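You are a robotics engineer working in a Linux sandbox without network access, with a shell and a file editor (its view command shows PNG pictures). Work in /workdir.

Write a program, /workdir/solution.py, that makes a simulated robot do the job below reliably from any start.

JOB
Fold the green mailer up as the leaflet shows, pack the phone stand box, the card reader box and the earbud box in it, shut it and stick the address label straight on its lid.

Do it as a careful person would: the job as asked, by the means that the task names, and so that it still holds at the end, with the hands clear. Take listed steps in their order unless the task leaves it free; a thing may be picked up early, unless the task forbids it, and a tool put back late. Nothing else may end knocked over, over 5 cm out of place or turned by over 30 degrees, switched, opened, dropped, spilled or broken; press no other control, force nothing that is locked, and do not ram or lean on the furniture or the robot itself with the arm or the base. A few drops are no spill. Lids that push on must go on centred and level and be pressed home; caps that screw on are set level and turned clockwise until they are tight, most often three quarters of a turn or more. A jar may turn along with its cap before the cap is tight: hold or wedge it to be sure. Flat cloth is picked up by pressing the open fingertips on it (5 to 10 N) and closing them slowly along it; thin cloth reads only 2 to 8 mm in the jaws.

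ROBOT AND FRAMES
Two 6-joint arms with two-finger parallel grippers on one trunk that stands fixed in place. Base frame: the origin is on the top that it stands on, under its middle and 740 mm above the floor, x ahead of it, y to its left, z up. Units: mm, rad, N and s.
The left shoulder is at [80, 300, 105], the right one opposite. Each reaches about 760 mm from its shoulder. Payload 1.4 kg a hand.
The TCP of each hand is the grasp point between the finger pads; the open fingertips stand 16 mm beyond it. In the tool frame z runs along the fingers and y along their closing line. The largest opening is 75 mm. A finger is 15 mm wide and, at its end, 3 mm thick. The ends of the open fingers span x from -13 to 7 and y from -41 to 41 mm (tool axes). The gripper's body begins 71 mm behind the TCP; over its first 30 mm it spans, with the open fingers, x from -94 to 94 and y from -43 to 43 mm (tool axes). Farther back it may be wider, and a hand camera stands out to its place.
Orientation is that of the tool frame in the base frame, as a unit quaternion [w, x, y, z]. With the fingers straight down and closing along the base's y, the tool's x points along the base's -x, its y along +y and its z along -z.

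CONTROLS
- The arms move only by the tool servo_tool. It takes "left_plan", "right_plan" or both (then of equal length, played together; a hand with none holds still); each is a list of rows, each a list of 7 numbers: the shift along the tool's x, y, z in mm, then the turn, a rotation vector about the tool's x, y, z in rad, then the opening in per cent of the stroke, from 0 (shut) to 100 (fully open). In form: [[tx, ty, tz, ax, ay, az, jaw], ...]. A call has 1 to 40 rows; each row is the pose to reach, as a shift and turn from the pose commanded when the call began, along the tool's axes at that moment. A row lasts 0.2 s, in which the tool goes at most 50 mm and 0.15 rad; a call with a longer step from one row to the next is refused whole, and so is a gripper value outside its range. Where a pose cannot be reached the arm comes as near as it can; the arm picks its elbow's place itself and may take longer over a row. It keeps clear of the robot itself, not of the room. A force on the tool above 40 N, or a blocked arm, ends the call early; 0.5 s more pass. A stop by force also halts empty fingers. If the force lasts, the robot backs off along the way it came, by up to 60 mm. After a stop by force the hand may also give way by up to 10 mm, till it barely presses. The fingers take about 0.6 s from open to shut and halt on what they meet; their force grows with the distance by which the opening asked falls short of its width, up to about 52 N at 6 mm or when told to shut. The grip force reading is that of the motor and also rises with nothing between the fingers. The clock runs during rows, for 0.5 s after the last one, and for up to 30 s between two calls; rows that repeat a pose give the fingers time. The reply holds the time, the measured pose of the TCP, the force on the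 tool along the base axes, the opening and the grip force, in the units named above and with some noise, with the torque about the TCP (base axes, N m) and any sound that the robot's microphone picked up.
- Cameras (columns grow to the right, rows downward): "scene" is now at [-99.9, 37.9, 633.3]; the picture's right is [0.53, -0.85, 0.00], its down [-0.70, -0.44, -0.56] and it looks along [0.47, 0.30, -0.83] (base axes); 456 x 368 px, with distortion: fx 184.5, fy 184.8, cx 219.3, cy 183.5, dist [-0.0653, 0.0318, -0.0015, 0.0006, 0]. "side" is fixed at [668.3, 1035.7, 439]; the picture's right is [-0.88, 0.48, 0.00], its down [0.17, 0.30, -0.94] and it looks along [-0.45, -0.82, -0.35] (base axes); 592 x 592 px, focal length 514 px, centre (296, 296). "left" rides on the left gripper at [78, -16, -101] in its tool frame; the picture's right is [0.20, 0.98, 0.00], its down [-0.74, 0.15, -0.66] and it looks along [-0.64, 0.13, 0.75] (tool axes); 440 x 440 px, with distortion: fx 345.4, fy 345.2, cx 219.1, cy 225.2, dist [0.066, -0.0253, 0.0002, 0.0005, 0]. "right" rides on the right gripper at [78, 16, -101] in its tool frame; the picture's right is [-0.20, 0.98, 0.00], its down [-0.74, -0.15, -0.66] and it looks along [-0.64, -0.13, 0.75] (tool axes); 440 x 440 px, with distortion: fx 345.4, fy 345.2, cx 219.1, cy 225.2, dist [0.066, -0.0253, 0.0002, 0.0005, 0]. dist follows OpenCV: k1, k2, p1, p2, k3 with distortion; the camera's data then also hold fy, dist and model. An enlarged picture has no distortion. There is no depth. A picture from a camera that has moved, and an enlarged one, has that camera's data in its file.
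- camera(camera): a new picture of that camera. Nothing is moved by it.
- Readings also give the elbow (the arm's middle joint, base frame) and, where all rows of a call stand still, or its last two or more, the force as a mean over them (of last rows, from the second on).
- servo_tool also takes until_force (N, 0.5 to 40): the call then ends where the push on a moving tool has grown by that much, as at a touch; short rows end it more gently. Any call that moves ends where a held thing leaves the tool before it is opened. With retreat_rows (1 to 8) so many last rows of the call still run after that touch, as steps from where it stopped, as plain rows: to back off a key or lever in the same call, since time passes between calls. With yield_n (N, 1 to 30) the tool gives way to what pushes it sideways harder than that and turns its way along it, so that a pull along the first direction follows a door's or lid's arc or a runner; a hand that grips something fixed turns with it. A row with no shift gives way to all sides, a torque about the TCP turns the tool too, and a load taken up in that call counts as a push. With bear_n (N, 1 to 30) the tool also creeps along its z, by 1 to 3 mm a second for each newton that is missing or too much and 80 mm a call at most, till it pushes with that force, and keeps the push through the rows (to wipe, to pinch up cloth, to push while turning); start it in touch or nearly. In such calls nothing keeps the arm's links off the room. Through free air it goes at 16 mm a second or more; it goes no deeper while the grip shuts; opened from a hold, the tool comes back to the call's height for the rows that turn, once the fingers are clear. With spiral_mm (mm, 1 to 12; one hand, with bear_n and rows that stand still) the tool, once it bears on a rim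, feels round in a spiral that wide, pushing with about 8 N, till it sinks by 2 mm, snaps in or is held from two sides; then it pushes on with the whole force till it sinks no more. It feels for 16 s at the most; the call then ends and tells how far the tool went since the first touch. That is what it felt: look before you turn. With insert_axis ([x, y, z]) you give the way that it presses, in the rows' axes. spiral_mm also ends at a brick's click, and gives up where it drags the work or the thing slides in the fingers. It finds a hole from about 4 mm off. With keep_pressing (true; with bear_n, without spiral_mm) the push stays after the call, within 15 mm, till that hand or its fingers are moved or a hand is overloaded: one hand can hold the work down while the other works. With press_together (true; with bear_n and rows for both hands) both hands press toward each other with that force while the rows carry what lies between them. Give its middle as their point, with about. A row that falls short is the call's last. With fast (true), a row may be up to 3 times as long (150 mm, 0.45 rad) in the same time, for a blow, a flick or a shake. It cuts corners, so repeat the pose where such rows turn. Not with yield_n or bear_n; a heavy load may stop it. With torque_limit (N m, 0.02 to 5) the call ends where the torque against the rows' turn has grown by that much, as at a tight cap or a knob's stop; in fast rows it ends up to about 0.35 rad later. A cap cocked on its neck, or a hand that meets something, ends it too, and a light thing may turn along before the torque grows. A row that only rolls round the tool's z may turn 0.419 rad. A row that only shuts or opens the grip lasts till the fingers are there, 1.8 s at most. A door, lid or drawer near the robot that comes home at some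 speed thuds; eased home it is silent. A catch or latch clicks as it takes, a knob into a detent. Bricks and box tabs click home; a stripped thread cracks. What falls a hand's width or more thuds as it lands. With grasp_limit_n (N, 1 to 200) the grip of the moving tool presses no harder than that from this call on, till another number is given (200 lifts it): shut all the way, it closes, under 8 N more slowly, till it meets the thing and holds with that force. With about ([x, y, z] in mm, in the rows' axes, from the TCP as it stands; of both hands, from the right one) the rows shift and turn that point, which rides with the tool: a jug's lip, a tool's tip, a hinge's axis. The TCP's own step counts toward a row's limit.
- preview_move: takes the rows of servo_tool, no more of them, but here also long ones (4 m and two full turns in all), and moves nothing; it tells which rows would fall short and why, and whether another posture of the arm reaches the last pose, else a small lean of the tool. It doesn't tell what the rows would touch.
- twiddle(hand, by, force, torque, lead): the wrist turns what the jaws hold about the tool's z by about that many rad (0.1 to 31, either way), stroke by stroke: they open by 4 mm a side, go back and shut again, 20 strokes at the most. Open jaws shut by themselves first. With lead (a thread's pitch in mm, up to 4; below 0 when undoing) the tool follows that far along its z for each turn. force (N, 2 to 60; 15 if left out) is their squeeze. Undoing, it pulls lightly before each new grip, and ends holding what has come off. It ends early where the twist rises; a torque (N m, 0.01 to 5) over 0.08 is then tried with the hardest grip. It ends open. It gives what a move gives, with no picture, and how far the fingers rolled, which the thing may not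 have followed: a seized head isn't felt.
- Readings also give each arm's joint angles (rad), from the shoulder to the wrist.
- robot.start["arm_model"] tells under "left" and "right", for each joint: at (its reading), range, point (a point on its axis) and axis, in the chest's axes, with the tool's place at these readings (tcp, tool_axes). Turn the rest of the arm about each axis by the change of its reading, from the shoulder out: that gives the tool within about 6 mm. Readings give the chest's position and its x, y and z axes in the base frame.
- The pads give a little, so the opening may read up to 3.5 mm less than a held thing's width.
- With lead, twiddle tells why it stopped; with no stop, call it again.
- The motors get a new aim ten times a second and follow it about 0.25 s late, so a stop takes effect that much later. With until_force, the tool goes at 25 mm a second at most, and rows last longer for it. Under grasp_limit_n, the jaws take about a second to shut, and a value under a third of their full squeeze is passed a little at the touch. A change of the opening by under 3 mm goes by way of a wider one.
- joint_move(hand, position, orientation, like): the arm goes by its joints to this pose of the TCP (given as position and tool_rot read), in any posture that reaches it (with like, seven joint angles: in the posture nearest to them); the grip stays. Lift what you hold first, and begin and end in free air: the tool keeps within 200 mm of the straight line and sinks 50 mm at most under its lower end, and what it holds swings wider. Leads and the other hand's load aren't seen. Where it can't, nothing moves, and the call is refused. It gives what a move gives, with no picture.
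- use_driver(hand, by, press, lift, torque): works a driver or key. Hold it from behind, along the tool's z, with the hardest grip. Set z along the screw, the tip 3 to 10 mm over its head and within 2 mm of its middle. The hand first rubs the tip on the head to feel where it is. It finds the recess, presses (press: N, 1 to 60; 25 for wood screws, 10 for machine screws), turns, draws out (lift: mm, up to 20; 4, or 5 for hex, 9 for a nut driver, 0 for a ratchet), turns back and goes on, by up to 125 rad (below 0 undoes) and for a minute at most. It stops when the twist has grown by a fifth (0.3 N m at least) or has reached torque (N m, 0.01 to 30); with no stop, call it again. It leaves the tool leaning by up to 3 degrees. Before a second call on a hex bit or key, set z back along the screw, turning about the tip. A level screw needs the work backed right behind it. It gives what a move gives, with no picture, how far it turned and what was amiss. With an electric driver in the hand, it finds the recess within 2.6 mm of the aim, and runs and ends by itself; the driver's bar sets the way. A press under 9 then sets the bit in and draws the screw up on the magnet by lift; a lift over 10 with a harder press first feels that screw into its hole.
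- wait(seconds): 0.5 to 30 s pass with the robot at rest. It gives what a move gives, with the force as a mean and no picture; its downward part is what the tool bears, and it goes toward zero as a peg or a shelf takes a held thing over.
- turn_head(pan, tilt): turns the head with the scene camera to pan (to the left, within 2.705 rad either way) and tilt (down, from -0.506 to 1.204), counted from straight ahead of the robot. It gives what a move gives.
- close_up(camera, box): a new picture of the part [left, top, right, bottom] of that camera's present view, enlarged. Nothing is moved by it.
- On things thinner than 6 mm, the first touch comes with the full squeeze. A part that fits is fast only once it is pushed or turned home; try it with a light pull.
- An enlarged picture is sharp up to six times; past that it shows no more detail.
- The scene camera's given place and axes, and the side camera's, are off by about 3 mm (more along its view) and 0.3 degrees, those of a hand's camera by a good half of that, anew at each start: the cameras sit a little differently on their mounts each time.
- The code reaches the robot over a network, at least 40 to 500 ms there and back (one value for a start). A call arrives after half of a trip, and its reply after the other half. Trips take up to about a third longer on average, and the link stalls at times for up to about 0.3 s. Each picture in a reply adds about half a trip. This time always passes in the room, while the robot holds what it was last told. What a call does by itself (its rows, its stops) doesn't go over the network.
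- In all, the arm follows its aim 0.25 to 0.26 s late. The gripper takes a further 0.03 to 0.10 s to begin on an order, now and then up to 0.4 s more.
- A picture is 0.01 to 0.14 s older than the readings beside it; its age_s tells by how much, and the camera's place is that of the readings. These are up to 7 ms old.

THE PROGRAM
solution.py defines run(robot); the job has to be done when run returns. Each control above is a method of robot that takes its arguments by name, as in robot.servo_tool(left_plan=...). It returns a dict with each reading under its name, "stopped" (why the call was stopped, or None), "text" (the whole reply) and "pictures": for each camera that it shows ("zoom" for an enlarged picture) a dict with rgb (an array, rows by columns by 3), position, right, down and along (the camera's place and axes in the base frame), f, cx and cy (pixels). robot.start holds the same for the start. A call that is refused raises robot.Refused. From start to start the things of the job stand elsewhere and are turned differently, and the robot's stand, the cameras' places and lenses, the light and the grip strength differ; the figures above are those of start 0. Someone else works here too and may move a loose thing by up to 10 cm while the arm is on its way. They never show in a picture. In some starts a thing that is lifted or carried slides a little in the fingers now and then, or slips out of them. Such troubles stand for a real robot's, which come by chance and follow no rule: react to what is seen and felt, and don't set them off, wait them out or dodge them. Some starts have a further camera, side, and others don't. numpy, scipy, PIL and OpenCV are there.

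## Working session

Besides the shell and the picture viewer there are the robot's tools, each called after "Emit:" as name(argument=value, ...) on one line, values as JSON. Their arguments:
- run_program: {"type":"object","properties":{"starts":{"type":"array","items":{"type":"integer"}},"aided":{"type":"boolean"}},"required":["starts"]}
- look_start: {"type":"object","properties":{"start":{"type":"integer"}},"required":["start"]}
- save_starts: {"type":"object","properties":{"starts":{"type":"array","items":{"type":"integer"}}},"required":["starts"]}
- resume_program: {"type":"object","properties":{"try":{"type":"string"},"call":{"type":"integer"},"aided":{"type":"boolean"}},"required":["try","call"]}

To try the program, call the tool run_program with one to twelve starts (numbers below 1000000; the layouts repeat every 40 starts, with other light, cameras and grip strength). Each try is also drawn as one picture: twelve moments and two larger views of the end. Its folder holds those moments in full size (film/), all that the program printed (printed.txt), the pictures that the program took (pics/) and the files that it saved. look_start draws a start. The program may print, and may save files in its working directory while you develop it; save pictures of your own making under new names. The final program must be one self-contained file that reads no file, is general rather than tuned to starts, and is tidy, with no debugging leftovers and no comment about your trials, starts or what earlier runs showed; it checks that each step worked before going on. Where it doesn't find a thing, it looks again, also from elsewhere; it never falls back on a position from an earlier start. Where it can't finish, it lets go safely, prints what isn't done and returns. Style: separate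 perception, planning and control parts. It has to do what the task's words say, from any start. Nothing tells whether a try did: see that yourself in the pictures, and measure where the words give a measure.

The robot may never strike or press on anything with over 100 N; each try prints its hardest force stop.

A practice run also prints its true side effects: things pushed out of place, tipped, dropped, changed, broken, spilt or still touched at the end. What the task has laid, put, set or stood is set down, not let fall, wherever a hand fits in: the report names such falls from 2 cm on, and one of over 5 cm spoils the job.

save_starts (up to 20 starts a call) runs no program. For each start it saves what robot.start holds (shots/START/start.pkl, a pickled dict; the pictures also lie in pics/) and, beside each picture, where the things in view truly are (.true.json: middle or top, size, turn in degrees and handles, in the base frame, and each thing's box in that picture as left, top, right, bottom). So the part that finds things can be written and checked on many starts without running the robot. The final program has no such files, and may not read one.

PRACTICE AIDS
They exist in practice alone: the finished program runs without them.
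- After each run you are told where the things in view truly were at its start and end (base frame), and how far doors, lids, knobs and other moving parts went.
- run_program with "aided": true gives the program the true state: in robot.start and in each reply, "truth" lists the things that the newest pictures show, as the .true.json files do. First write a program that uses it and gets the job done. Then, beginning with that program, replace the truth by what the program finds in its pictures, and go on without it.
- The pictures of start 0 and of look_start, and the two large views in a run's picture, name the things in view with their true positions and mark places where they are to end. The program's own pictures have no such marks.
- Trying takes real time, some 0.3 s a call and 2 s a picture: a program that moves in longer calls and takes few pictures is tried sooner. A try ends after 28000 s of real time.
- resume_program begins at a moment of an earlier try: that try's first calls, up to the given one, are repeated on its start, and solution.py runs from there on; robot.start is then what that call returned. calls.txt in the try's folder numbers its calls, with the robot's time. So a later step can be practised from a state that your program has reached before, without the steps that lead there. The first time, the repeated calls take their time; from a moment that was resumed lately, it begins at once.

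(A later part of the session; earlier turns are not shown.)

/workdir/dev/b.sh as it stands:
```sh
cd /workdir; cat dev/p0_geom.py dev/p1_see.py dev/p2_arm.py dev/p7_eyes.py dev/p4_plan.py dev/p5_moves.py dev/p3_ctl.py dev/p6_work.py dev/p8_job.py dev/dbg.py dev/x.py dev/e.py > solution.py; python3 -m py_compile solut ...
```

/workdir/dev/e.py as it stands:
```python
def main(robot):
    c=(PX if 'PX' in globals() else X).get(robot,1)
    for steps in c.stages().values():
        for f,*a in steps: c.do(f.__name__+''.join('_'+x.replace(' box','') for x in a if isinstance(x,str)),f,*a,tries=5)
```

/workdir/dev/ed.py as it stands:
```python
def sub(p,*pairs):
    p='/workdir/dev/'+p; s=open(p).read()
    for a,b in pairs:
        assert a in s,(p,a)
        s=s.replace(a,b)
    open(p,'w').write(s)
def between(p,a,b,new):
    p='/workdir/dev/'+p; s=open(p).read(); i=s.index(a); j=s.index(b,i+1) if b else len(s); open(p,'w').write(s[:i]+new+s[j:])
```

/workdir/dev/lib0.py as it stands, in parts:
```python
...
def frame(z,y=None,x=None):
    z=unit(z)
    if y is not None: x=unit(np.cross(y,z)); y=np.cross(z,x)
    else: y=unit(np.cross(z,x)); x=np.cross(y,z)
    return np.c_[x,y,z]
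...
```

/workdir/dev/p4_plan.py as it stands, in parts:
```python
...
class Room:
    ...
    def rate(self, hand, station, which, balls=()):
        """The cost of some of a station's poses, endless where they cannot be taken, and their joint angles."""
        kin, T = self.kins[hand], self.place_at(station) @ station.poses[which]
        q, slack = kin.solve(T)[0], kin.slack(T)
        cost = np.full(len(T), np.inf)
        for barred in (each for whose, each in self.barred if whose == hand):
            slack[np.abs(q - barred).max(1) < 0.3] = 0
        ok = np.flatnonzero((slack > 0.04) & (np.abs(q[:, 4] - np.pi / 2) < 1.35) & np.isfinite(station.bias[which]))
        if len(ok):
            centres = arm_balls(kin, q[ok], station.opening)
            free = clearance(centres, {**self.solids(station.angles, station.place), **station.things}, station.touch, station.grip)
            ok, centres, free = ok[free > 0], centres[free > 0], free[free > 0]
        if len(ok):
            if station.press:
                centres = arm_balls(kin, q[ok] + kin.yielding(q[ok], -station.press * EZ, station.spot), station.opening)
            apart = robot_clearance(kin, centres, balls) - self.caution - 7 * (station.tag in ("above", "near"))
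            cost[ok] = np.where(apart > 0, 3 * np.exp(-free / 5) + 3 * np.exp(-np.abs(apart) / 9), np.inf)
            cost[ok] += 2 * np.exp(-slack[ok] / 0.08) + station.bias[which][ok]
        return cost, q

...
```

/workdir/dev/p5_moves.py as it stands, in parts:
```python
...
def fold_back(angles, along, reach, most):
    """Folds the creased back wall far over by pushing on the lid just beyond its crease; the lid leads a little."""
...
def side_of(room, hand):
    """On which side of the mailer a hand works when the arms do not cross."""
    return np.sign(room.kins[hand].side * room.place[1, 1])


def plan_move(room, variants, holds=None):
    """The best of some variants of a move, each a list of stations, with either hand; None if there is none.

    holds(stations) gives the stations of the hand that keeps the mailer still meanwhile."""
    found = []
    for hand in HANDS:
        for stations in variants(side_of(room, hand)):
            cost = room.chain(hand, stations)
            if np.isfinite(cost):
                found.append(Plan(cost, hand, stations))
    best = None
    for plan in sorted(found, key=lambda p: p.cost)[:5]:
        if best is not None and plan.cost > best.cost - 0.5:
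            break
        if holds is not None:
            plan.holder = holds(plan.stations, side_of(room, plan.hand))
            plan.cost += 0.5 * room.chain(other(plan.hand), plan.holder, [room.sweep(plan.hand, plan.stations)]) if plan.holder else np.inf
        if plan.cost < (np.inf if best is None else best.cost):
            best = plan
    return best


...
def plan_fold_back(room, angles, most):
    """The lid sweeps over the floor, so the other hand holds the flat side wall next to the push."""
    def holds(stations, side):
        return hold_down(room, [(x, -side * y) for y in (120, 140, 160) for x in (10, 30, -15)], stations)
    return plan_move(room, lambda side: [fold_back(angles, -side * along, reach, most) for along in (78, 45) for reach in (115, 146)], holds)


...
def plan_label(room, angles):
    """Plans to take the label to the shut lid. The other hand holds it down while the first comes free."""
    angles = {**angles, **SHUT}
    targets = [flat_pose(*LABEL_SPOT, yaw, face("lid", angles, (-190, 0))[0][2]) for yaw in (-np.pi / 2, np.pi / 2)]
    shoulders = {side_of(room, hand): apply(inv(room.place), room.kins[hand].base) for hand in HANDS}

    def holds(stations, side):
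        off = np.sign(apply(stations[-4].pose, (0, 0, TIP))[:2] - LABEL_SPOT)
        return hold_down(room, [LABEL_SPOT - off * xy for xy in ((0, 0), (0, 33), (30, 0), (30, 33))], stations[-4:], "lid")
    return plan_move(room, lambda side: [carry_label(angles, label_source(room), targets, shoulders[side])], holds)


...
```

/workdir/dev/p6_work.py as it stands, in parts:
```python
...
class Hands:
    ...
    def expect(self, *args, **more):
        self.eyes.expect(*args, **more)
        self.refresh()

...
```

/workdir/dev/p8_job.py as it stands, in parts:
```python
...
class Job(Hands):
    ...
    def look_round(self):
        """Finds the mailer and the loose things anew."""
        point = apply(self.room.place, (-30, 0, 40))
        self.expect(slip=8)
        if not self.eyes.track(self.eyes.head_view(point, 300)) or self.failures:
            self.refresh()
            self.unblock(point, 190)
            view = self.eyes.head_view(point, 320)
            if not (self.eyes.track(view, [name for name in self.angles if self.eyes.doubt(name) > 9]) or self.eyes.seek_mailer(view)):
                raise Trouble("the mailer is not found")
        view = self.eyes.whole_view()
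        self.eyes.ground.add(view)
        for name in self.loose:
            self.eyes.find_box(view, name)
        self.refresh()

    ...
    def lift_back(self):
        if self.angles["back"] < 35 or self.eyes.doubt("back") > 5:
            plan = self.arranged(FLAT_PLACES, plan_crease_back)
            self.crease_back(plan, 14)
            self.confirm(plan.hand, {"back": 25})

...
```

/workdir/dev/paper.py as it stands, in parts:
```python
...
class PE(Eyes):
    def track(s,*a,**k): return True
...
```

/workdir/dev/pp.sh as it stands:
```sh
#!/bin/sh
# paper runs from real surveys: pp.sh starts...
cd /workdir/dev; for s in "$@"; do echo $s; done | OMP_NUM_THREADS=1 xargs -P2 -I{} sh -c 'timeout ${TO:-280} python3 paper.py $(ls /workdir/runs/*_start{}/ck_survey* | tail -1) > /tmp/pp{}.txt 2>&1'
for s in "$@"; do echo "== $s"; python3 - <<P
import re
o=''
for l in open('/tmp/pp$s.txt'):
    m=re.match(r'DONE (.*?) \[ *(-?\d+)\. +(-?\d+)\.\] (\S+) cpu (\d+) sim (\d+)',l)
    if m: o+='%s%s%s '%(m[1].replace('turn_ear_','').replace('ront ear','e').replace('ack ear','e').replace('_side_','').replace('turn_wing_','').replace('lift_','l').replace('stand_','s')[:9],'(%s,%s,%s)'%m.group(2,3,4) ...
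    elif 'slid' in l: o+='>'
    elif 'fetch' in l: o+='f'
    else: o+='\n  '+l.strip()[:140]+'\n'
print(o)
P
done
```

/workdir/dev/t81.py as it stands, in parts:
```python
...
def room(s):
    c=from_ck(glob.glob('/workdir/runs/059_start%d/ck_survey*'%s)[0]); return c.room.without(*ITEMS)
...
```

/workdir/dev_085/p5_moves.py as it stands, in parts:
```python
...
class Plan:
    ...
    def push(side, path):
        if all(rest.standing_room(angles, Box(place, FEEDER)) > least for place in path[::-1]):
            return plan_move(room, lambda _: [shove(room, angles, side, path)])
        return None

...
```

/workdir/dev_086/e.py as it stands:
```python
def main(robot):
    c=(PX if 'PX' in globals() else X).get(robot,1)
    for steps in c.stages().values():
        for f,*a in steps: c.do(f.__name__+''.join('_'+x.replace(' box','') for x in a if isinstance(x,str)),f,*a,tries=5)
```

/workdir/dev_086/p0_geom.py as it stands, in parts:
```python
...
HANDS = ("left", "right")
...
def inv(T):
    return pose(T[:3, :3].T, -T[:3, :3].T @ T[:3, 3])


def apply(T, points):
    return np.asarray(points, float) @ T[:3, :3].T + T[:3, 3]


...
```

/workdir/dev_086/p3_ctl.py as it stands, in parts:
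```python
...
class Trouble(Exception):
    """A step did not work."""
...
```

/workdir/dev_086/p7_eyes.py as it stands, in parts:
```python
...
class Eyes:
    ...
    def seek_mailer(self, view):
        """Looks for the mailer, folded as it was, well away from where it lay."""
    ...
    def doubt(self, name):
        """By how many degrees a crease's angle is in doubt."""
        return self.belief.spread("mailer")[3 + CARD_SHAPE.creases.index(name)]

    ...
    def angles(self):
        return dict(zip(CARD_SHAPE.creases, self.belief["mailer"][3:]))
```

```bash
cd /workdir/dev; cat > e1.py <<'E'
from ed import *
sub('p5_moves.py',
('''def plan_move(room''','''def shoulder_on(room, side):
    """Where the shoulder of the hand that works on a side lies, in the mailer's frame."""
    return apply(inv(room.place), room.kins[max(HANDS, key=lambda hand: side * side_of(room, hand))].base)


def plan_move(room'''),
('''    shoulders = {side_of(room, hand): apply(inv(room.place), room.kins[hand].base) for hand in HANDS}
''',''),('shoulders[side]','shoulder_on(room, side)'),
('''    """The lid sweeps over the floor, so the other hand holds the flat side wall next to the push."""
''','''    """The lid sweeps over the floor, so the other hand holds a flat side wall. The arm that the lid points to can hardly get under it."""
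    def variants(side):
        moves = [fold_back(angles, -side * along, reach, most) for along in (78, 45) for reach in (115, 146)]
        for stations in moves:
            stations[0].bias = stations[0].bias + 20 * (abs(shoulder_on(room, side)[1]) < abs(shoulder_on(room, -side)[1]) - 50)
        return moves

'''),
('''lambda side: [fold_back(angles, -side * along, reach, most) for along in (78, 45) for reach in (115, 146)], holds)''','variants, holds)'))
sub('p4_plan.py',('barred).max(1) < 0.3]','barred).max(1) < 0.45]'))
E
python3 e1.py; LAST=turn_ear_back\ ear- TO=150 sh pp.sh 18 21 25 29 40 41 42 49 63 67 70 71 | grep -v == | sed 's/linner- linner+ sfront lback sback/../; s/lfront[^ ]*//'
```

```text
 fff>settle_in(370,-38,-23) linner- linner+ sfront lback >sback(345,-110,-25) fe- >be-(320,20,-20) 
 fff>settle_in(370,-38,-23) linner- linner+ sfront lback >sback(345,-110,-25) fe- >be-(320,20,-20) 
 fff>settle_in(370,-38,-23) linner- linner+ sfront lback >sback(370,-48,-20) fe- be- 
 fff>>settle_in(370,-38,-23) .. fe- be- 
 fff>settle_in(370,-38,-23) .. fe- be- 
 fff>settle_in(370,-38,-23) .. fe- >be-(335,0,-0) 
 fff>settle_in(370,-38,-23) linner- linner+ sfront lback >sback(345,-110,-25) fe- >be-(320,20,-20) 
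 fff>settle_in(370,-38,-23) linner- linner+ sfront lback >sback(345,-110,-25) fe- >be-(320,20,-20) 
 fff>settle_in(370,-38,-23) linner- linner+ sfront lback >
  noway left [ 23. -11.  74.  34.  90.  -0.] 25/234 [ 96.   6. 167. -65. 136. -58.] 18/18
sback fe- be- 
 fff>settle_in(370,-38,-23) linner- linner+ sfront lback >sback(345,-110,-25) fe- >be-(320,20,-20) 
 ff>settle_in(370,-38,-23) linner- linner+ sfront lback >sback(345,-110,-25) fe- >be-(320,20,-20) 
 fff>settle_in(370,-38,-23) linner- linner+ sfront lback >sback(345,-110,-25) fe- >be-(320,20,-20) 
```

```bash
cd /workdir/dev; cat > e1.py <<'E'
from ed import *
sub('p8_job.py',
('''self.angles["back"] < 35 or self.eyes.doubt("back") > 5:''','''self.angles["back"] < 34:'''),
('''            if not (self.eyes.track(view, [name for name in self.angles if self.eyes.doubt(name) > 9]) or self.eyes.seek_mailer(view)):
                raise Trouble("the mailer is not found")
''','''            if not (self.eyes.track(view, [name for name in self.angles if self.eyes.doubt(name) > 9]) or self.eyes.seek_mailer(view)):
                self.expect(self.angles, 10)
                if not self.eyes.track(view, list(self.angles)):
                    raise Trouble("the mailer is not found")
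'''))
sub('e.py',('tries=5','tries=7'))
E
python3 e1.py; sh b.sh; cp -r /workdir/dev /workdir/dev_087
```

```text
(no output)
```

Emit:
run_program(starts=[43,47,48,50,52,54,59,62,63,70,78,77], aided=true)

```text
start 43: the program ran to its end; ended at 406 s after 196 calls; force stops 0; side effects: order on the floor; picture: runs/087_start43/film.png
truly, at the start (base frame, mm): green mailer middle [253.0, 188.0, 2.0], turned 123.0 degrees; phone stand box middle [238.0, -327.0, 9.0], turned 1.0 degrees; green mailer inside top [250.0, 186.0, 3.0], turned 123.0 degrees; card reader box middle [-1.0, -174.0, 9.0], turned -95.0 degrees; earbud box middle [331.0, -199.0, 10.0], turned 29.0 degrees; address label middle [187.0, 533.0, 75.0], turned 89.0 degrees; green mailer front wall middle [331.0, 240.0, 2.0], turned to 0.0 degrees (shut 90.0, open 0.0); green mailer right front ear middle [260.0, 346.0, 2.0], turned to -0.0 degrees (shut 90.0, open 0.0); green mailer left front ear middle [401.0, 133.0, 2.0], turned to -0.0 degrees (shut 90.0, open 0.0); green mailer right outer wall middle [178.0, 302.0, 2.0], turned to 0.0 degrees (shut 90.0, open 0.0); green mailer left outer wall middle [328.0, 75.0, 2.0], turned to 0.0 degrees (shut 90.0, open 0.0); green mailer right wall top middle [158.0, 332.0, 2.0], turned to 0.0 degrees (shut 90.0, open 0.0); green mailer left wall top middle [348.0, 45.0, 2.0], turned to 0.0 degrees (shut 90.0, open 0.0); green mailer right inner wall middle [139.0, 361.0, 2.0], turned to 0.0 degrees (shut 90.0, open 0.0); green mailer back wall middle [174.0, 136.0, 2.0], turned to -0.0 degrees (shut 90.0, open 0.0); green mailer left inner wall middle [367.0, 15.0, 2.0], turned to 0.0 degrees (shut 90.0, open 0.0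)
truly, at the end (base frame, mm): green mailer middle [236.0, -241.0, -738.0], turned -114.0 degrees; phone stand box middle [238.0, -327.0, 9.0], turned 1.0 degrees; card reader box middle [-1.0, -174.0, 9.0], turned -95.0 degrees; earbud box middle [349.0, -448.0, 10.0], turned -1.0 degrees; address label middle [187.0, 533.0, 75.0], turned 89.0 degrees; label feeder middle [150.0, 534.0, 38.0], turned 89.0 degrees
truly, parts that move: green mailer front wall turns from 90 (shut) to 0 (open) degrees: 0 at the start, 0 to 123.2 on the way, 66.6 at the end; green mailer right front ear turns from 90 (shut) to 0 (open) degrees: -0 at the start, -0 to -0 on the way, 0 at the end; green mailer left front ear turns from 90 (shut) to 0 (open) degrees: -0 at the start, -0 to 0.1 on the way, -0 at the end; green mailer right outer wall turns from 90 (shut) to 0 (open) degrees: 0 at the start, -0.1 to 0.3 on the way, -0.1 at the end; green mailer left outer wall turns from 90 (shut) to 0 (open) degrees: 0 at the start, -3.5 to 0.7 on the way, -3.5 at the end; green mailer right wall top turns from 90 (shut) to 0 (open) degrees: 0 at the start, -0.1 to 0.5 on the way, 0.5 at the end; green mailer left wall top turns from 90 (shut) to 0 (open) degrees: 0 at the start, -1.2 to 0.2 on the way, -1.2 at the end; green mailer right inner wall turns from 90 (shut) to 0 (open) degrees: 0 at the start, -0.1 to 0 on the way, 0 at the end
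Trouble('lift failed')

start 47: the program ran to its end; ended at 1582 s after 941 calls; force stops 0; side effects: none; picture: runs/087_start47/film.png
truly, at the start (base frame, mm): green mailer middle [290.0, 284.0, 2.0], turned 83.0 degrees; phone stand box middle [95.0, 67.0, 9.0], turned -79.0 degrees; green mailer inside top [286.0, 284.0, 3.0], turned 83.0 degrees; card reader box middle [305.0, -127.0, 9.0], turned 52.0 degrees; earbud box middle [403.0, 62.0, 10.0], turned -65.0 degrees; address label middle [109.0, 530.0, 75.0], turned 93.0 degrees; green mailer front wall middle [383.0, 273.0, 2.0], turned to 0.0 degrees (shut 90.0, open 0.0); green mailer right front ear middle [397.0, 399.0, 2.0], turned to -0.0 degrees (shut 90.0, open 0.0); green mailer left front ear middle [366.0, 146.0, 2.0], turned to -0.0 degrees (shut 90.0, open 0.0); green mailer right outer wall middle [306.0, 419.0, 2.0], turned to 0.0 degrees (shut 90.0, open 0.0); green mailer right wall top middle [310.0, 455.0, 2.0], turned to 0.0 degrees (shut 90.0, open 0.0); green mailer left outer wall middle [273.0, 149.0, 2.0], turned to 0.0 degrees (shut 90.0, open 0.0); green mailer back wall middle [196.0, 295.0, 2.0], turned to -0.0 degrees (shut 90.0, open 0.0); green mailer right inner wall middle [315.0, 490.0, 2.0], turned to 0.0 degrees (shut 90.0, open 0.0); green mailer left wall top middle [269.0, 113.0, 2.0], turned to 0.0 degrees (shut 90.0, open 0.0); green mailer right back ear middle [213.0, 422.0, 2.0], turned to 0.0 degrees (shut 90.0, open 0.0)
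truly, at the end (base frame, mm): green mailer middle [285.0, 19.0, 2.0], turned -120.0 degrees; phone stand box middle [246.0, 617.0, 9.0], turned 0.0 degrees; green mailer inside top [289.0, 17.0, 3.0], turned -120.0 degrees; card reader box middle [400.0, -325.0, 9.0], turned 0.0 degrees; earbud box middle [70.0, 718.0, 10.0], turned -89.0 degrees; address label middle [109.0, 530.0, 75.0], turned 93.0 degrees; green mailer right front ear middle [196.0, -58.0, 34.0], turned to 63.4 degrees (shut 90.0, open 0.0); green mailer left inner wall middle [342.0, 117.0, 68.0], turned to 71.0 degrees (shut 90.0, open 0.0); green mailer right back ear middle [267.0, -89.0, 36.0], turned to 82.5 degrees (shut 90.0, open 0.0); green mailer front wall middle [230.0, 51.0, 34.0], turned to 86.2 degrees (shut 90.0, open 0.0); green mailer right outer wall middle [217.0, -99.0, 2.0], turned to -0.0 degrees (shut 90.0, open 0.0); green mailer right lid wing middle [295.0, -120.0, 126.0], turned to 0.1 degrees (shut 90.0, open 0.0); green mailer left wall top middle [357.0, 144.0, 56.0], turned to 40.9 degrees (shut 90.0, open 0.0); green mailer left front ear middle [305.0, 126.0, 34.0], turned to 84.0 degrees (shut 90.0, open 0.0); green mailer right wall top middle [200.0, -130.0, 2.0], turned to 0.3 degrees (shut 90.0, open 0.0); green mailer left lid wing middle [411.0, 81.0, 126.0], turned to -1.1 degrees (shut 90.0, open 0.0)
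truly, parts that move: green mailer front wall turns from 90 (shut) to 0 (open) degrees: 0 at the start, 0 to 153 on the way, 86.2 at the end; green mailer right front ear turns from 90 (shut) to 0 (open) degrees: -0 at the start, -47.3 to 131.5 on the way, 63.4 at the end; green mailer left front ear turns from 90 (shut) to 0 (open) degrees: -0 at the start, -47.3 to 142 on the way, 84 at the end; green mailer right outer wall turns from 90 (shut) to 0 (open) degrees: 0 at the start, -0.6 to 1.8 on the way, -0 at the end; green mailer right wall top turns from 90 (shut) to 0 (open) degrees: 0 at the start, -0.6 to 3 on the way, 0.3 at the end; green mailer left outer wall turns from 90 (shut) to 0 (open) degrees: 0 at the start, -0.1 to 90.4 on the way, 51.3 at the end; green mailer back wall turns from 90 (shut) to 0 (open) degrees: -0 at the start, -0.1 to 142.5 on the way, 83.1 at the end; green mailer right inner wall turns from 90 (shut) to 0 (open) degrees: 0 at the start, -0.5 to 54.6 on the way, 23.9 at the end
Trouble('lock_side failed')

start 48: the program ran to its end; ended at 513 s after 222 calls; force stops 0; side effects: order on the floor; picture: runs/087_start48/film.png
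truly, at the start (base frame, mm): green mailer middle [255.0, 320.0, 2.0], turned 97.0 degrees; phone stand box middle [244.0, -102.0, 9.0], turned -62.0 degrees; green mailer inside top [251.0, 319.0, 3.0], turned 97.0 degrees; card reader box middle [127.0, 15.0, 9.0], turned -16.0 degrees; earbud box middle [312.0, -212.0, 10.0], turned 75.0 degrees; address label middle [156.0, 555.0, 75.0], turned 72.0 degrees; green mailer front wall middle [348.0, 332.0, 2.0], turned to 0.0 degrees (shut 90.0, open 0.0); green mailer left front ear middle [364.0, 205.0, 2.0], turned to 0.0 degrees (shut 90.0, open 0.0); green mailer left outer wall middle [273.0, 185.0, 2.0], turned to -0.0 degrees (shut 90.0, open 0.0); green mailer right front ear middle [331.0, 458.0, 2.0], turned to -0.0 degrees (shut 90.0, open 0.0); green mailer left wall top middle [278.0, 149.0, 2.0], turned to -0.0 degrees (shut 90.0, open 0.0); green mailer left inner wall middle [282.0, 114.0, 2.0], turned to 0.0 degrees (shut 90.0, open 0.0); green mailer right outer wall middle [238.0, 454.0, 2.0], turned to 0.0 degrees (shut 90.0, open 0.0); green mailer back wall middle [162.0, 307.0, 2.0], turned to -0.0 degrees (shut 90.0, open 0.0); green mailer left back ear middle [180.0, 181.0, 2.0], turned to 0.0 degrees (shut 90.0, open 0.0); green mailer right wall top middle [233.0, 490.0, 2.0], turned to 0.0 degrees (shut 90.0, open 0.0)
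truly, at the end (base frame, mm): green mailer middle [141.0, 93.0, -738.0], turned -135.0 degrees; phone stand box middle [327.0, -399.0, 9.0], turned -1.0 degrees; card reader box middle [77.0, 722.0, 9.0], turned 0.0 degrees; earbud box middle [200.0, -450.0, 10.0], turned -137.0 degrees; address label middle [156.0, 555.0, 75.0], turned 72.0 degrees
truly, parts that move: green mailer front wall turns from 90 (shut) to 0 (open) degrees: 0 at the start, 0 to 132.6 on the way, 70.7 at the end; green mailer left front ear turns from 90 (shut) to 0 (open) degrees: 0 at the start, 0 to 0.1 on the way, 0.1 at the end; green mailer left outer wall turns from 90 (shut) to 0 (open) degrees: -0 at the start, -6.8 to 0.4 on the way, 0.1 at the end; green mailer right front ear turns from 90 (shut) to 0 (open) degrees: -0 at the start, -0 to -0 on the way, -0 at the end; green mailer left wall top turns from 90 (shut) to 0 (open) degrees: -0 at the start, -3.9 to 0.1 on the way, -1.4 at the end; green mailer left inner wall turns from 90 (shut) to 0 (open) degrees: 0 at the start, 0 to 47.4 on the way, 16.5 at the end; green mailer right outer wall turns from 90 (shut) to 0 (open) degrees: 0 at the start, -2 to 0.1 on the way, 0 at the end; green mailer back wall turns from 90 (shut) to 0 (open) degrees: -0 at the start, -1.2 to 1.5 on the way, -1.2 at the end
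Trouble('lift failed')

start 50: the program ran to its end; ended at 717 s after 306 calls; force stops 0; side effects: order on the floor; picture: runs/087_start50/film.png
truly, at the start (base frame, mm): green mailer middle [303.0, 222.0, 2.0], turned 93.0 degrees; phone stand box middle [159.0, -189.0, 9.0], turned -172.0 degrees; green mailer inside top [299.0, 222.0, 3.0], turned 93.0 degrees; card reader box middle [127.0, -7.0, 9.0], turned 39.0 degrees; earbud box middle [330.0, -92.0, 10.0], turned 11.0 degrees; address label middle [128.0, 480.0, 75.0], turned 68.0 degrees; green mailer right front ear middle [389.0, 354.0, 2.0], turned to -0.0 degrees (shut 90.0, open 0.0); green mailer front wall middle [396.0, 227.0, 2.0], turned to 0.0 degrees (shut 90.0, open 0.0); green mailer right outer wall middle [296.0, 358.0, 2.0], turned to 0.0 degrees (shut 90.0, open 0.0); green mailer right wall top middle [294.0, 394.0, 2.0], turned to 0.0 degrees (shut 90.0, open 0.0); green mailer right inner wall middle [292.0, 429.0, 2.0], turned to 0.0 degrees (shut 90.0, open 0.0); green mailer left front ear middle [402.0, 99.0, 2.0], turned to -0.0 degrees (shut 90.0, open 0.0); green mailer right back ear middle [204.0, 345.0, 2.0], turned to 0.0 degrees (shut 90.0, open 0.0); green mailer back wall middle [209.0, 217.0, 2.0], turned to -0.0 degrees (shut 90.0, open 0.0); green mailer left outer wall middle [309.0, 86.0, 2.0], turned to 0.0 degrees (shut 90.0, open 0.0); green mailer left wall top middle [311.0, 50.0, 2.0], turned to 0.0 degrees (shut 90.0, open 0.0)
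truly, at the end (base frame, mm): green mailer middle [151.0, 96.0, -738.0], turned -150.0 degrees; phone stand box middle [324.0, -374.0, 9.0], turned -135.0 degrees; card reader box middle [274.0, 597.0, 9.0], turned 135.0 degrees; earbud box middle [130.0, 694.0, 28.0], turned -8.0 degrees; address label middle [128.0, 480.0, 75.0], turned 68.0 degrees
truly, parts that move: green mailer right front ear turns from 90 (shut) to 0 (open) degrees: -0 at the start, -0 to 0.1 on the way, 0.1 at the end; green mailer front wall turns from 90 (shut) to 0 (open) degrees: 0 at the start, 0 to 128.7 on the way, 69.2 at the end; green mailer right outer wall turns from 90 (shut) to 0 (open) degrees: 0 at the start, -0.6 to 0.2 on the way, -0.1 at the end; green mailer right wall top turns from 90 (shut) to 0 (open) degrees: 0 at the start, -0.1 to 0.4 on the way, 0.1 at the end; green mailer right inner wall turns from 90 (shut) to 0 (open) degrees: 0 at the start, 0 to 0.3 on the way, 0.3 at the end; green mailer left front ear turns from 90 (shut) to 0 (open) degrees: -0 at the start, -0 to 0.1 on the way, 0.1 at the end; green mailer right back ear turns from 90 (shut) to 0 (open) degrees: 0 at the start, 0 to 0.2 on the way, 0.2 at the end; green mailer back wall turns from 90 (shut) to 0 (open) degrees: -0 at the start, -1 to 1.1 on the way, -1 at the end
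Trouble('lift failed')

start 52: the program ran to its end; ended at 1978 s after 944 calls; force stops 0; side effects: none; picture: runs/087_start52/film.png
truly, at the start (base frame, mm): green mailer middle [353.0, 361.0, 2.0], turned 101.0 degrees; phone stand box middle [327.0, -240.0, 9.0], turned 175.0 degrees; green mailer inside top [349.0, 360.0, 3.0], turned 101.0 degrees; card reader box middle [211.0, 15.0, 9.0], turned 15.0 degrees; earbud box middle [311.0, -109.0, 10.0], turned -171.0 degrees; address label middle [212.0, 585.0, 75.0], turned 66.0 degrees; green mailer left outer wall middle [378.0, 227.0, 2.0], turned to 0.0 degrees (shut 90.0, open 0.0); green mailer left front ear middle [468.0, 253.0, 2.0], turned to -0.0 degrees (shut 90.0, open 0.0); green mailer front wall middle [445.0, 378.0, 2.0], turned to 0.0 degrees (shut 90.0, open 0.0); green mailer left wall top middle [385.0, 192.0, 2.0], turned to 0.0 degrees (shut 90.0, open 0.0); green mailer left back ear middle [285.0, 218.0, 2.0], turned to 0.0 degrees (shut 90.0, open 0.0); green mailer left inner wall middle [391.0, 157.0, 2.0], turned to 0.0 degrees (shut 90.0, open 0.0); green mailer back wall middle [260.0, 343.0, 2.0], turned to -0.0 degrees (shut 90.0, open 0.0); green mailer right front ear middle [420.0, 503.0, 2.0], turned to -0.0 degrees (shut 90.0, open 0.0); green mailer right outer wall middle [327.0, 495.0, 2.0], turned to 0.0 degrees (shut 90.0, open 0.0); green mailer left lid wing middle [190.0, 212.0, 2.0], turned to 0.0 degrees (shut 90.0, open 0.0)
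truly, at the end (base frame, mm): green mailer middle [318.0, 18.0, 2.0], turned 71.0 degrees; phone stand box middle [325.0, 13.0, 12.0], turned 71.0 degrees; green mailer inside top [314.0, 19.0, 3.0], turned 71.0 degrees; card reader box middle [327.0, 14.0, 29.0], turned -109.0 degrees; earbud box middle [327.0, 14.0, 47.0], turned 72.0 degrees; address label middle [326.0, 36.0, 66.0], turned -108.0 degrees; green mailer right wall top middle [350.0, 113.0, 67.0], turned to 80.3 degrees (shut 90.0, open 0.0); green mailer lid middle [318.0, 18.0, 64.0], turned to 91.0 degrees (shut 90.0, open 0.0); green mailer right lid wing middle [346.0, 102.0, 40.0], turned to 97.2 degrees (shut 90.0, open 0.0); green mailer right inner wall middle [349.0, 109.0, 36.0], turned to 99.0 degrees (shut 90.0, open 0.0); green mailer right outer wall middle [351.0, 116.0, 34.0], turned to 89.7 degrees (shut 90.0, open 0.0); green mailer right back ear middle [319.0, 123.0, 32.0], turned to 89.6 degrees (shut 90.0, open 0.0); green mailer right front ear middle [383.0, 102.0, 33.0], turned to 89.5 degrees (shut 90.0, open 0.0); green mailer back wall middle [260.0, 38.0, 34.0], turned to 91.2 degrees (shut 90.0, open 0.0); green mailer front wall middle [377.0, -2.0, 34.0], turned to 89.2 degrees (shut 90.0, open 0.0); green mailer tuck flap middle [374.0, -1.0, 33.0], turned to 88.6 degrees (shut 90.0, open 0.0)
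truly, parts that move: green mailer left outer wall turns from 90 (shut) to 0 (open) degrees: 0 at the start, -0.1 to 90.5 on the way, 89.6 at the end; green mailer left front ear turns from 90 (shut) to 0 (open) degrees: -0 at the start, -45.7 to 140.4 on the way, 89.5 at the end; green mailer front wall turns from 90 (shut) to 0 (open) degrees: 0 at the start, 0 to 152.5 on the way, 89.2 at the end; green mailer left wall top turns from 90 (shut) to 0 (open) degrees: 0 at the start, -0.5 to 90.7 on the way, 89 at the end; green mailer left back ear turns from 90 (shut) to 0 (open) degrees: 0 at the start, -13.3 to 135.8 on the way, 89.6 at the end; green mailer left inner wall turns from 90 (shut) to 0 (open) degrees: 0 at the start, -0.1 to 138.5 on the way, 90.4 at the end; green mailer back wall turns from 90 (shut) to 0 (open) degrees: -0 at the start, -0.1 to 147.9 on the way, 91.2 at the end; green mailer right front ear turns from 90 (shut) to 0 (open) degrees: -0 at the start, -45.7 to 133.6 on the way, 89.5 at the end

start 54: the program ran to its end; ended at 1792 s after 921 calls; force stops 2, the hardest at 40 N; side effects: none; picture: runs/087_start54/film.png
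truly, at the start (base frame, mm): green mailer middle [310.0, 352.0, 2.0], turned 82.0 degrees; phone stand box middle [138.0, 40.0, 9.0], turned -26.0 degrees; green mailer inside top [306.0, 353.0, 3.0], turned 82.0 degrees; card reader box middle [227.0, -151.0, 9.0], turned -23.0 degrees; earbud box middle [324.0, -108.0, 10.0], turned 40.0 degrees; address label middle [183.0, 612.0, 75.0], turned 94.0 degrees; green mailer front wall middle [403.0, 340.0, 2.0], turned to 0.0 degrees (shut 90.0, open 0.0); green mailer left front ear middle [385.0, 214.0, 2.0], turned to -0.0 degrees (shut 90.0, open 0.0); green mailer left outer wall middle [292.0, 218.0, 2.0], turned to 0.0 degrees (shut 90.0, open 0.0); green mailer left wall top middle [287.0, 182.0, 2.0], turned to 0.0 degrees (shut 90.0, open 0.0); green mailer right front ear middle [419.0, 466.0, 2.0], turned to -0.0 degrees (shut 90.0, open 0.0); green mailer left inner wall middle [283.0, 147.0, 2.0], turned to 0.0 degrees (shut 90.0, open 0.0); green mailer back wall middle [217.0, 365.0, 2.0], turned to -0.0 degrees (shut 90.0, open 0.0); green mailer right outer wall middle [328.0, 487.0, 2.0], turned to 0.0 degrees (shut 90.0, open 0.0); green mailer left back ear middle [201.0, 238.0, 2.0], turned to 0.0 degrees (shut 90.0, open 0.0); green mailer right wall top middle [333.0, 523.0, 2.0], turned to 0.0 degrees (shut 90.0, open 0.0)
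truly, at the end (base frame, mm): green mailer middle [289.0, -1.0, 2.0], turned 66.0 degrees; phone stand box middle [299.0, -8.0, 12.0], turned 66.0 degrees; green mailer inside top [286.0, 0.0, 3.0], turned 66.0 degrees; card reader box middle [299.0, -2.0, 29.0], turned -114.0 degrees; earbud box middle [299.0, -1.0, 47.0], turned 67.0 degrees; address label middle [301.0, 16.0, 112.0], turned -113.0 degrees; green mailer tuck flap middle [350.0, -28.0, 123.0], turned to 54.8 degrees (shut 90.0, open 0.0); green mailer right lid wing middle [328.0, 79.0, 81.0], turned to 97.4 degrees (shut 90.0, open 0.0); green mailer lid middle [280.0, 3.0, 100.0], turned to 54.6 degrees (shut 90.0, open 0.0); green mailer right wall top middle [329.0, 90.0, 67.0], turned to 79.6 degrees (shut 90.0, open 0.0); green mailer right inner wall middle [328.0, 87.0, 36.0], turned to 99.7 degrees (shut 90.0, open 0.0); green mailer right outer wall middle [331.0, 93.0, 34.0], turned to 89.7 degrees (shut 90.0, open 0.0); green mailer right back ear middle [299.0, 104.0, 32.0], turned to 89.6 degrees (shut 90.0, open 0.0); green mailer right front ear middle [360.0, 77.0, 32.0], turned to 89.6 degrees (shut 90.0, open 0.0); green mailer left lid wing middle [257.0, -83.0, 81.0], turned to 100.9 degrees (shut 90.0, open 0.0); green mailer back wall middle [234.0, 23.0, 34.0], turned to 91.2 degrees (shut 90.0, open 0.0)
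truly, parts that move: green mailer front wall turns from 90 (shut) to 0 (open) degrees: 0 at the start, 0 to 152.8 on the way, 91.2 at the end; green mailer left front ear turns from 90 (shut) to 0 (open) degrees: -0 at the start, -46.5 to 136.8 on the way, 89.6 at the end; green mailer left outer wall turns from 90 (shut) to 0 (open) degrees: 0 at the start, -0.1 to 90.4 on the way, 89.7 at the end; green mailer left wall top turns from 90 (shut) to 0 (open) degrees: 0 at the start, -0.6 to 82.2 on the way, 80.4 at the end; green mailer right front ear turns from 90 (shut) to 0 (open) degrees: -0 at the start, -46.5 to 142.5 on the way, 89.6 at the end; green mailer left inner wall turns from 90 (shut) to 0 (open) degrees: 0 at the start, -0.1 to 141.2 on the way, 98.8 at the end; green mailer back wall turns from 90 (shut) to 0 (open) degrees: -0 at the start, -0.1 to 148.2 on the way, 91.2 at the end; green mailer right outer wall turns from 90 (shut) to 0 (open) degrees: 0 at the start, -0.4 to 90.4 on the way, 89.7 at the end

start 59: the program ran to its end; ended at 479 s after 232 calls; force stops 0; side effects: order on the floor; picture: runs/087_start59/film.png
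truly, at the start (base frame, mm): green mailer middle [265.0, 278.0, 2.0], turned 56.0 degrees; phone stand box middle [124.0, -19.0, 9.0], turned -31.0 degrees; green mailer inside top [262.0, 281.0, 3.0], turned 56.0 degrees; card reader box middle [339.0, 24.0, 9.0], turned -150.0 degrees; earbud box middle [204.0, -138.0, 10.0], turned -5.0 degrees; address label middle [259.0, 563.0, 75.0], turned 53.0 degrees; green mailer right front ear middle [413.0, 332.0, 2.0], turned to -0.0 degrees (shut 90.0, open 0.0); green mailer front wall middle [343.0, 226.0, 2.0], turned to 0.0 degrees (shut 90.0, open 0.0); green mailer right outer wall middle [341.0, 391.0, 2.0], turned to 0.0 degrees (shut 90.0, open 0.0); green mailer right wall top middle [361.0, 421.0, 2.0], turned to 0.0 degrees (shut 90.0, open 0.0); green mailer right inner wall middle [381.0, 450.0, 2.0], turned to 0.0 degrees (shut 90.0, open 0.0); green mailer right back ear middle [260.0, 436.0, 2.0], turned to 0.0 degrees (shut 90.0, open 0.0); green mailer back wall middle [187.0, 331.0, 2.0], turned to -0.0 degrees (shut 90.0, open 0.0); green mailer left front ear middle [271.0, 121.0, 2.0], turned to -0.0 degrees (shut 90.0, open 0.0); green mailer left outer wall middle [189.0, 166.0, 2.0], turned to 0.0 degrees (shut 90.0, open 0.0); green mailer left wall top middle [169.0, 136.0, 2.0], turned to 0.0 degrees (shut 90.0, open 0.0)
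truly, at the end (base frame, mm): green mailer middle [152.0, 126.0, -738.0], turned -138.0 degrees; phone stand box middle [73.0, 672.0, 9.0], turned 135.0 degrees; card reader box middle [350.0, -377.0, 9.0], turned 180.0 degrees; earbud box middle [246.0, -353.0, 10.0], turned 44.0 degrees; address label middle [259.0, 563.0, 75.0], turned 53.0 degrees
truly, parts that move: green mailer right front ear turns from 90 (shut) to 0 (open) degrees: -0 at the start, -0 to -0 on the way, -0 at the end; green mailer front wall turns from 90 (shut) to 0 (open) degrees: 0 at the start, 0 to 123 on the way, 66.4 at the end; green mailer right outer wall turns from 90 (shut) to 0 (open) degrees: 0 at the start, -3.5 to 0.8 on the way, -0.3 at the end; green mailer right wall top turns from 90 (shut) to 0 (open) degrees: 0 at the start, -0.1 to 1 on the way, 0.2 at the end; green mailer right inner wall turns from 90 (shut) to 0 (open) degrees: 0 at the start, -0.1 to 1.2 on the way, 0.7 at the end; green mailer right back ear turns from 90 (shut) to 0 (open) degrees: 0 at the start, 0 to 0.2 on the way, 0.2 at the end; green mailer back wall turns from 90 (shut) to 0 (open) degrees: -0 at the start, -1 to -0 on the way, -1 at the end; green mailer left front ear turns from 90 (shut) to 0 (open) degrees: -0 at the start, -0 to 0.1 on the way, 0.1 at the end
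Trouble('lift failed')

start 62: the program ran to its end; ended at 464 s after 216 calls; force stops 0; side effects: order on the floor; picture: runs/087_start62/film.png
truly, at the start (base frame, mm): green mailer middle [253.0, 215.0, 2.0], turned 64.0 degrees; phone stand box middle [353.0, -51.0, 9.0], turned 75.0 degrees; green mailer inside top [249.0, 217.0, 3.0], turned 64.0 degrees; card reader box middle [119.0, -59.0, 9.0], turned 28.0 degrees; earbud box middle [301.0, -240.0, 10.0], turned 61.0 degrees; address label middle [156.0, 536.0, 75.0], turned 57.0 degrees; green mailer right front ear middle [392.0, 288.0, 2.0], turned to -0.0 degrees (shut 90.0, open 0.0); green mailer right outer wall middle [313.0, 337.0, 2.0], turned to 0.0 degrees (shut 90.0, open 0.0); green mailer right wall top middle [329.0, 369.0, 2.0], turned to 0.0 degrees (shut 90.0, open 0.0); green mailer right inner wall middle [345.0, 400.0, 2.0], turned to 0.0 degrees (shut 90.0, open 0.0); green mailer front wall middle [337.0, 173.0, 2.0], turned to 0.0 degrees (shut 90.0, open 0.0); green mailer right back ear middle [226.0, 370.0, 2.0], turned to 0.0 degrees (shut 90.0, open 0.0); green mailer back wall middle [168.0, 257.0, 2.0], turned to -0.0 degrees (shut 90.0, open 0.0); green mailer left front ear middle [279.0, 59.0, 2.0], turned to -0.0 degrees (shut 90.0, open 0.0); green mailer right lid wing middle [136.0, 402.0, 2.0], turned to 0.0 degrees (shut 90.0, open 0.0); green mailer left outer wall middle [192.0, 93.0, 2.0], turned to 0.0 degrees (shut 90.0, open 0.0)
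truly, at the end (base frame, mm): green mailer middle [300.0, 194.0, -738.0], turned -131.0 degrees; phone stand box middle [322.0, 571.0, 9.0], turned 135.0 degrees; card reader box middle [349.0, -375.0, 9.0], turned 0.0 degrees; earbud box middle [70.0, 721.0, 10.0], turned -135.0 degrees; address label middle [156.0, 536.0, 75.0], turned 57.0 degrees
truly, parts that move: green mailer right front ear turns from 90 (shut) to 0 (open) degrees: -0 at the start, -0.4 to -0 on the way, -0.4 at the end; green mailer right outer wall turns from 90 (shut) to 0 (open) degrees: 0 at the start, 0 to 0.6 on the way, -0 at the end; green mailer right wall top turns from 90 (shut) to 0 (open) degrees: 0 at the start, -0.1 to 0.1 on the way, 0.1 at the end; green mailer right inner wall turns from 90 (shut) to 0 (open) degrees: 0 at the start, 0 to 0 on the way, 0 at the end; green mailer front wall turns from 90 (shut) to 0 (open) degrees: 0 at the start, 0 to 135 on the way, 72.2 at the end; green mailer right back ear turns from 90 (shut) to 0 (open) degrees: 0 at the start, 0 to 0.1 on the way, 0.1 at the end; green mailer back wall turns from 90 (shut) to 0 (open) degrees: -0 at the start, -0 to 0.4 on the way, 0.1 at the end; green mailer left front ear turns from 90 (shut) to 0 (open) degrees: -0 at the start, -1.4 to -0 on the way, -1.2 at the end
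Trouble('lift failed')

start 63: the program ran to its end; ended at 449 s after 201 calls; force stops 0; side effects: order on the floor; picture: runs/087_start63/film.png
truly, at the start (base frame, mm): green mailer middle [259.0, 95.0, 2.0], turned 86.0 degrees; phone stand box middle [284.0, -264.0, 9.0], turned 64.0 degrees; green mailer inside top [255.0, 95.0, 3.0], turned 86.0 degrees; card reader box middle [3.0, -109.0, 9.0], turned 95.0 degrees; earbud box middle [328.0, -152.0, 10.0], turned -24.0 degrees; address label middle [266.0, 519.0, 75.0], turned 106.0 degrees; green mailer right front ear middle [360.0, 216.0, 2.0], turned to -0.0 degrees (shut 90.0, open 0.0); green mailer right inner wall middle [272.0, 301.0, 2.0], turned to 0.0 degrees (shut 90.0, open 0.0); green mailer right wall top middle [270.0, 266.0, 2.0], turned to 0.0 degrees (shut 90.0, open 0.0); green mailer right outer wall middle [268.0, 230.0, 2.0], turned to 0.0 degrees (shut 90.0, open 0.0); green mailer front wall middle [352.0, 89.0, 2.0], turned to 0.0 degrees (shut 90.0, open 0.0); green mailer right back ear middle [175.0, 228.0, 2.0], turned to 0.0 degrees (shut 90.0, open 0.0); green mailer left inner wall middle [246.0, -112.0, 2.0], turned to 0.0 degrees (shut 90.0, open 0.0); label feeder middle [230.0, 509.0, 38.0], turned 106.0 degrees; green mailer left front ear middle [343.0, -38.0, 2.0], turned to -0.0 degrees (shut 90.0, open 0.0); green mailer left wall top middle [248.0, -77.0, 2.0], turned to 0.0 degrees (shut 90.0, open 0.0)
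truly, at the end (base frame, mm): green mailer middle [463.0, 104.0, -702.0], turned 7.0 degrees; phone stand box middle [349.0, -376.0, 9.0], turned 63.0 degrees; card reader box middle [-46.0, -124.0, 9.0], turned 94.0 degrees; earbud box middle [145.0, 644.0, 10.0], turned 1.0 degrees; address label middle [266.0, 519.0, 75.0], turned 106.0 degrees
truly, parts that move: green mailer right front ear turns from 90 (shut) to 0 (open) degrees: -0 at the start, -0 to -0 on the way, 0 at the end; green mailer right inner wall turns from 90 (shut) to 0 (open) degrees: 0 at the start, -3.6 to 0 on the way, -1.1 at the end; green mailer right wall top turns from 90 (shut) to 0 (open) degrees: 0 at the start, -3.5 to 0.8 on the way, -1 at the end; green mailer right outer wall turns from 90 (shut) to 0 (open) degrees: 0 at the start, -2.1 to 0.2 on the way, -0.9 at the end; green mailer front wall turns from 90 (shut) to 0 (open) degrees: 0 at the start, 0 to 133.5 on the way, 65 at the end; green mailer right back ear turns from 90 (shut) to 0 (open) degrees: 0 at the start, 0 to 0.1 on the way, 0.1 at the end; green mailer left inner wall turns from 90 (shut) to 0 (open) degrees: 0 at the start, 0 to 46.5 on the way, 15.9 at the end; green mailer left front ear turns from 90 (shut) to 0 (open) degrees: -0 at the start, -0 to -0 on the way, -0 at the end
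Trouble('lift failed')

start 70: the program ran to its end; ended at 405 s after 169 calls; force stops 0; side effects: order on the floor; picture: runs/087_start70/film.png
truly, at the start (base frame, mm): green mailer middle [259.0, 227.0, 2.0], turned 102.0 degrees; phone stand box middle [158.0, -229.0, 9.0], turned 93.0 degrees; green mailer inside top [255.0, 227.0, 3.0], turned 102.0 degrees; card reader box middle [60.0, -160.0, 9.0], turned -119.0 degrees; earbud box middle [145.0, -20.0, 10.0], turned -34.0 degrees; address label middle [61.0, 491.0, 75.0], turned 93.0 degrees; green mailer front wall middle [351.0, 247.0, 2.0], turned to 0.0 degrees (shut 90.0, open 0.0); green mailer right front ear middle [323.0, 371.0, 2.0], turned to -0.0 degrees (shut 90.0, open 0.0); green mailer left front ear middle [376.0, 122.0, 2.0], turned to -0.0 degrees (shut 90.0, open 0.0); green mailer right outer wall middle [230.0, 360.0, 2.0], turned to 0.0 degrees (shut 90.0, open 0.0); green mailer right wall top middle [223.0, 395.0, 2.0], turned to 0.0 degrees (shut 90.0, open 0.0); green mailer right inner wall middle [216.0, 430.0, 2.0], turned to 0.0 degrees (shut 90.0, open 0.0); green mailer left outer wall middle [287.0, 94.0, 2.0], turned to 0.0 degrees (shut 90.0, open 0.0); green mailer back wall middle [167.0, 208.0, 2.0], turned to -0.0 degrees (shut 90.0, open 0.0); green mailer left wall top middle [295.0, 59.0, 2.0], turned to 0.0 degrees (shut 90.0, open 0.0); green mailer right back ear middle [142.0, 333.0, 2.0], turned to 0.0 degrees (shut 90.0, open 0.0)
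truly, at the end (base frame, mm): green mailer middle [171.0, 575.0, -738.0], turned -151.0 degrees; phone stand box middle [158.0, -229.0, 9.0], turned 93.0 degrees; card reader box middle [-62.0, -121.0, 9.0], turned -119.0 degrees; earbud box middle [278.0, -401.0, 10.0], turned 45.0 degrees; address label middle [61.0, 491.0, 75.0], turned 93.0 degrees
truly, parts that move: green mailer front wall turns from 90 (shut) to 0 (open) degrees: 0 at the start, 0 to 128.8 on the way, 69 at the end; green mailer right front ear turns from 90 (shut) to 0 (open) degrees: -0 at the start, -0 to -0 on the way, 0 at the end; green mailer left front ear turns from 90 (shut) to 0 (open) degrees: -0 at the start, -0.2 to -0 on the way, -0.2 at the end; green mailer right outer wall turns from 90 (shut) to 0 (open) degrees: 0 at the start, 0 to 0.4 on the way, -0 at the end; green mailer right wall top turns from 90 (shut) to 0 (open) degrees: 0 at the start, 0 to 0.1 on the way, 0.1 at the end; green mailer right inner wall turns from 90 (shut) to 0 (open) degrees: 0 at the start, 0 to 0 on the way, -0 at the end; green mailer left outer wall turns from 90 (shut) to 0 (open) degrees: 0 at the start, -0.1 to 0.4 on the way, 0.1 at the end; green mailer back wall turns from 90 (shut) to 0 (open) degrees: -0 at the start, -1 to 0.2 on the way, -1 at the end
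Trouble('lift failed')

start 78: the program ran to its end; ended at 1023 s after 431 calls; force stops 1, the hardest at 40 N; side effects: order label feed is still touched; picture: runs/087_start78/film.png
truly, at the start (base frame, mm): green mailer middle [316.0, -243.0, 2.0], turned 57.0 degrees; phone stand box middle [452.0, -537.0, 9.0], turned 52.0 degrees; green mailer inside top [313.0, -241.0, 3.0], turned 57.0 degrees; card reader box middle [133.0, -519.0, 9.0], turned -14.0 degrees; earbud box middle [285.0, -597.0, 10.0], turned 28.0 degrees; address label middle [174.0, 32.0, 75.0], turned 56.0 degrees; green mailer front wall middle [395.0, -293.0, 2.0], turned to 0.0 degrees (shut 90.0, open 0.0); green mailer right front ear middle [463.0, -185.0, 2.0], turned to -0.0 degrees (shut 90.0, open 0.0); green mailer left front ear middle [326.0, -400.0, 2.0], turned to -0.0 degrees (shut 90.0, open 0.0); green mailer right outer wall middle [389.0, -128.0, 2.0], turned to 0.0 degrees (shut 90.0, open 0.0); green mailer left outer wall middle [243.0, -358.0, 2.0], turned to 0.0 degrees (shut 90.0, open 0.0); green mailer back wall middle [237.0, -192.0, 2.0], turned to -0.0 degrees (shut 90.0, open 0.0); green mailer right wall top middle [409.0, -98.0, 2.0], turned to 0.0 degrees (shut 90.0, open 0.0); green mailer right inner wall middle [428.0, -68.0, 2.0], turned to 0.0 degrees (shut 90.0, open 0.0); green mailer right back ear middle [307.0, -86.0, 2.0], turned to 0.0 degrees (shut 90.0, open 0.0); green mailer left inner wall middle [205.0, -418.0, 2.0], turned to 0.0 degrees (shut 90.0, open 0.0)
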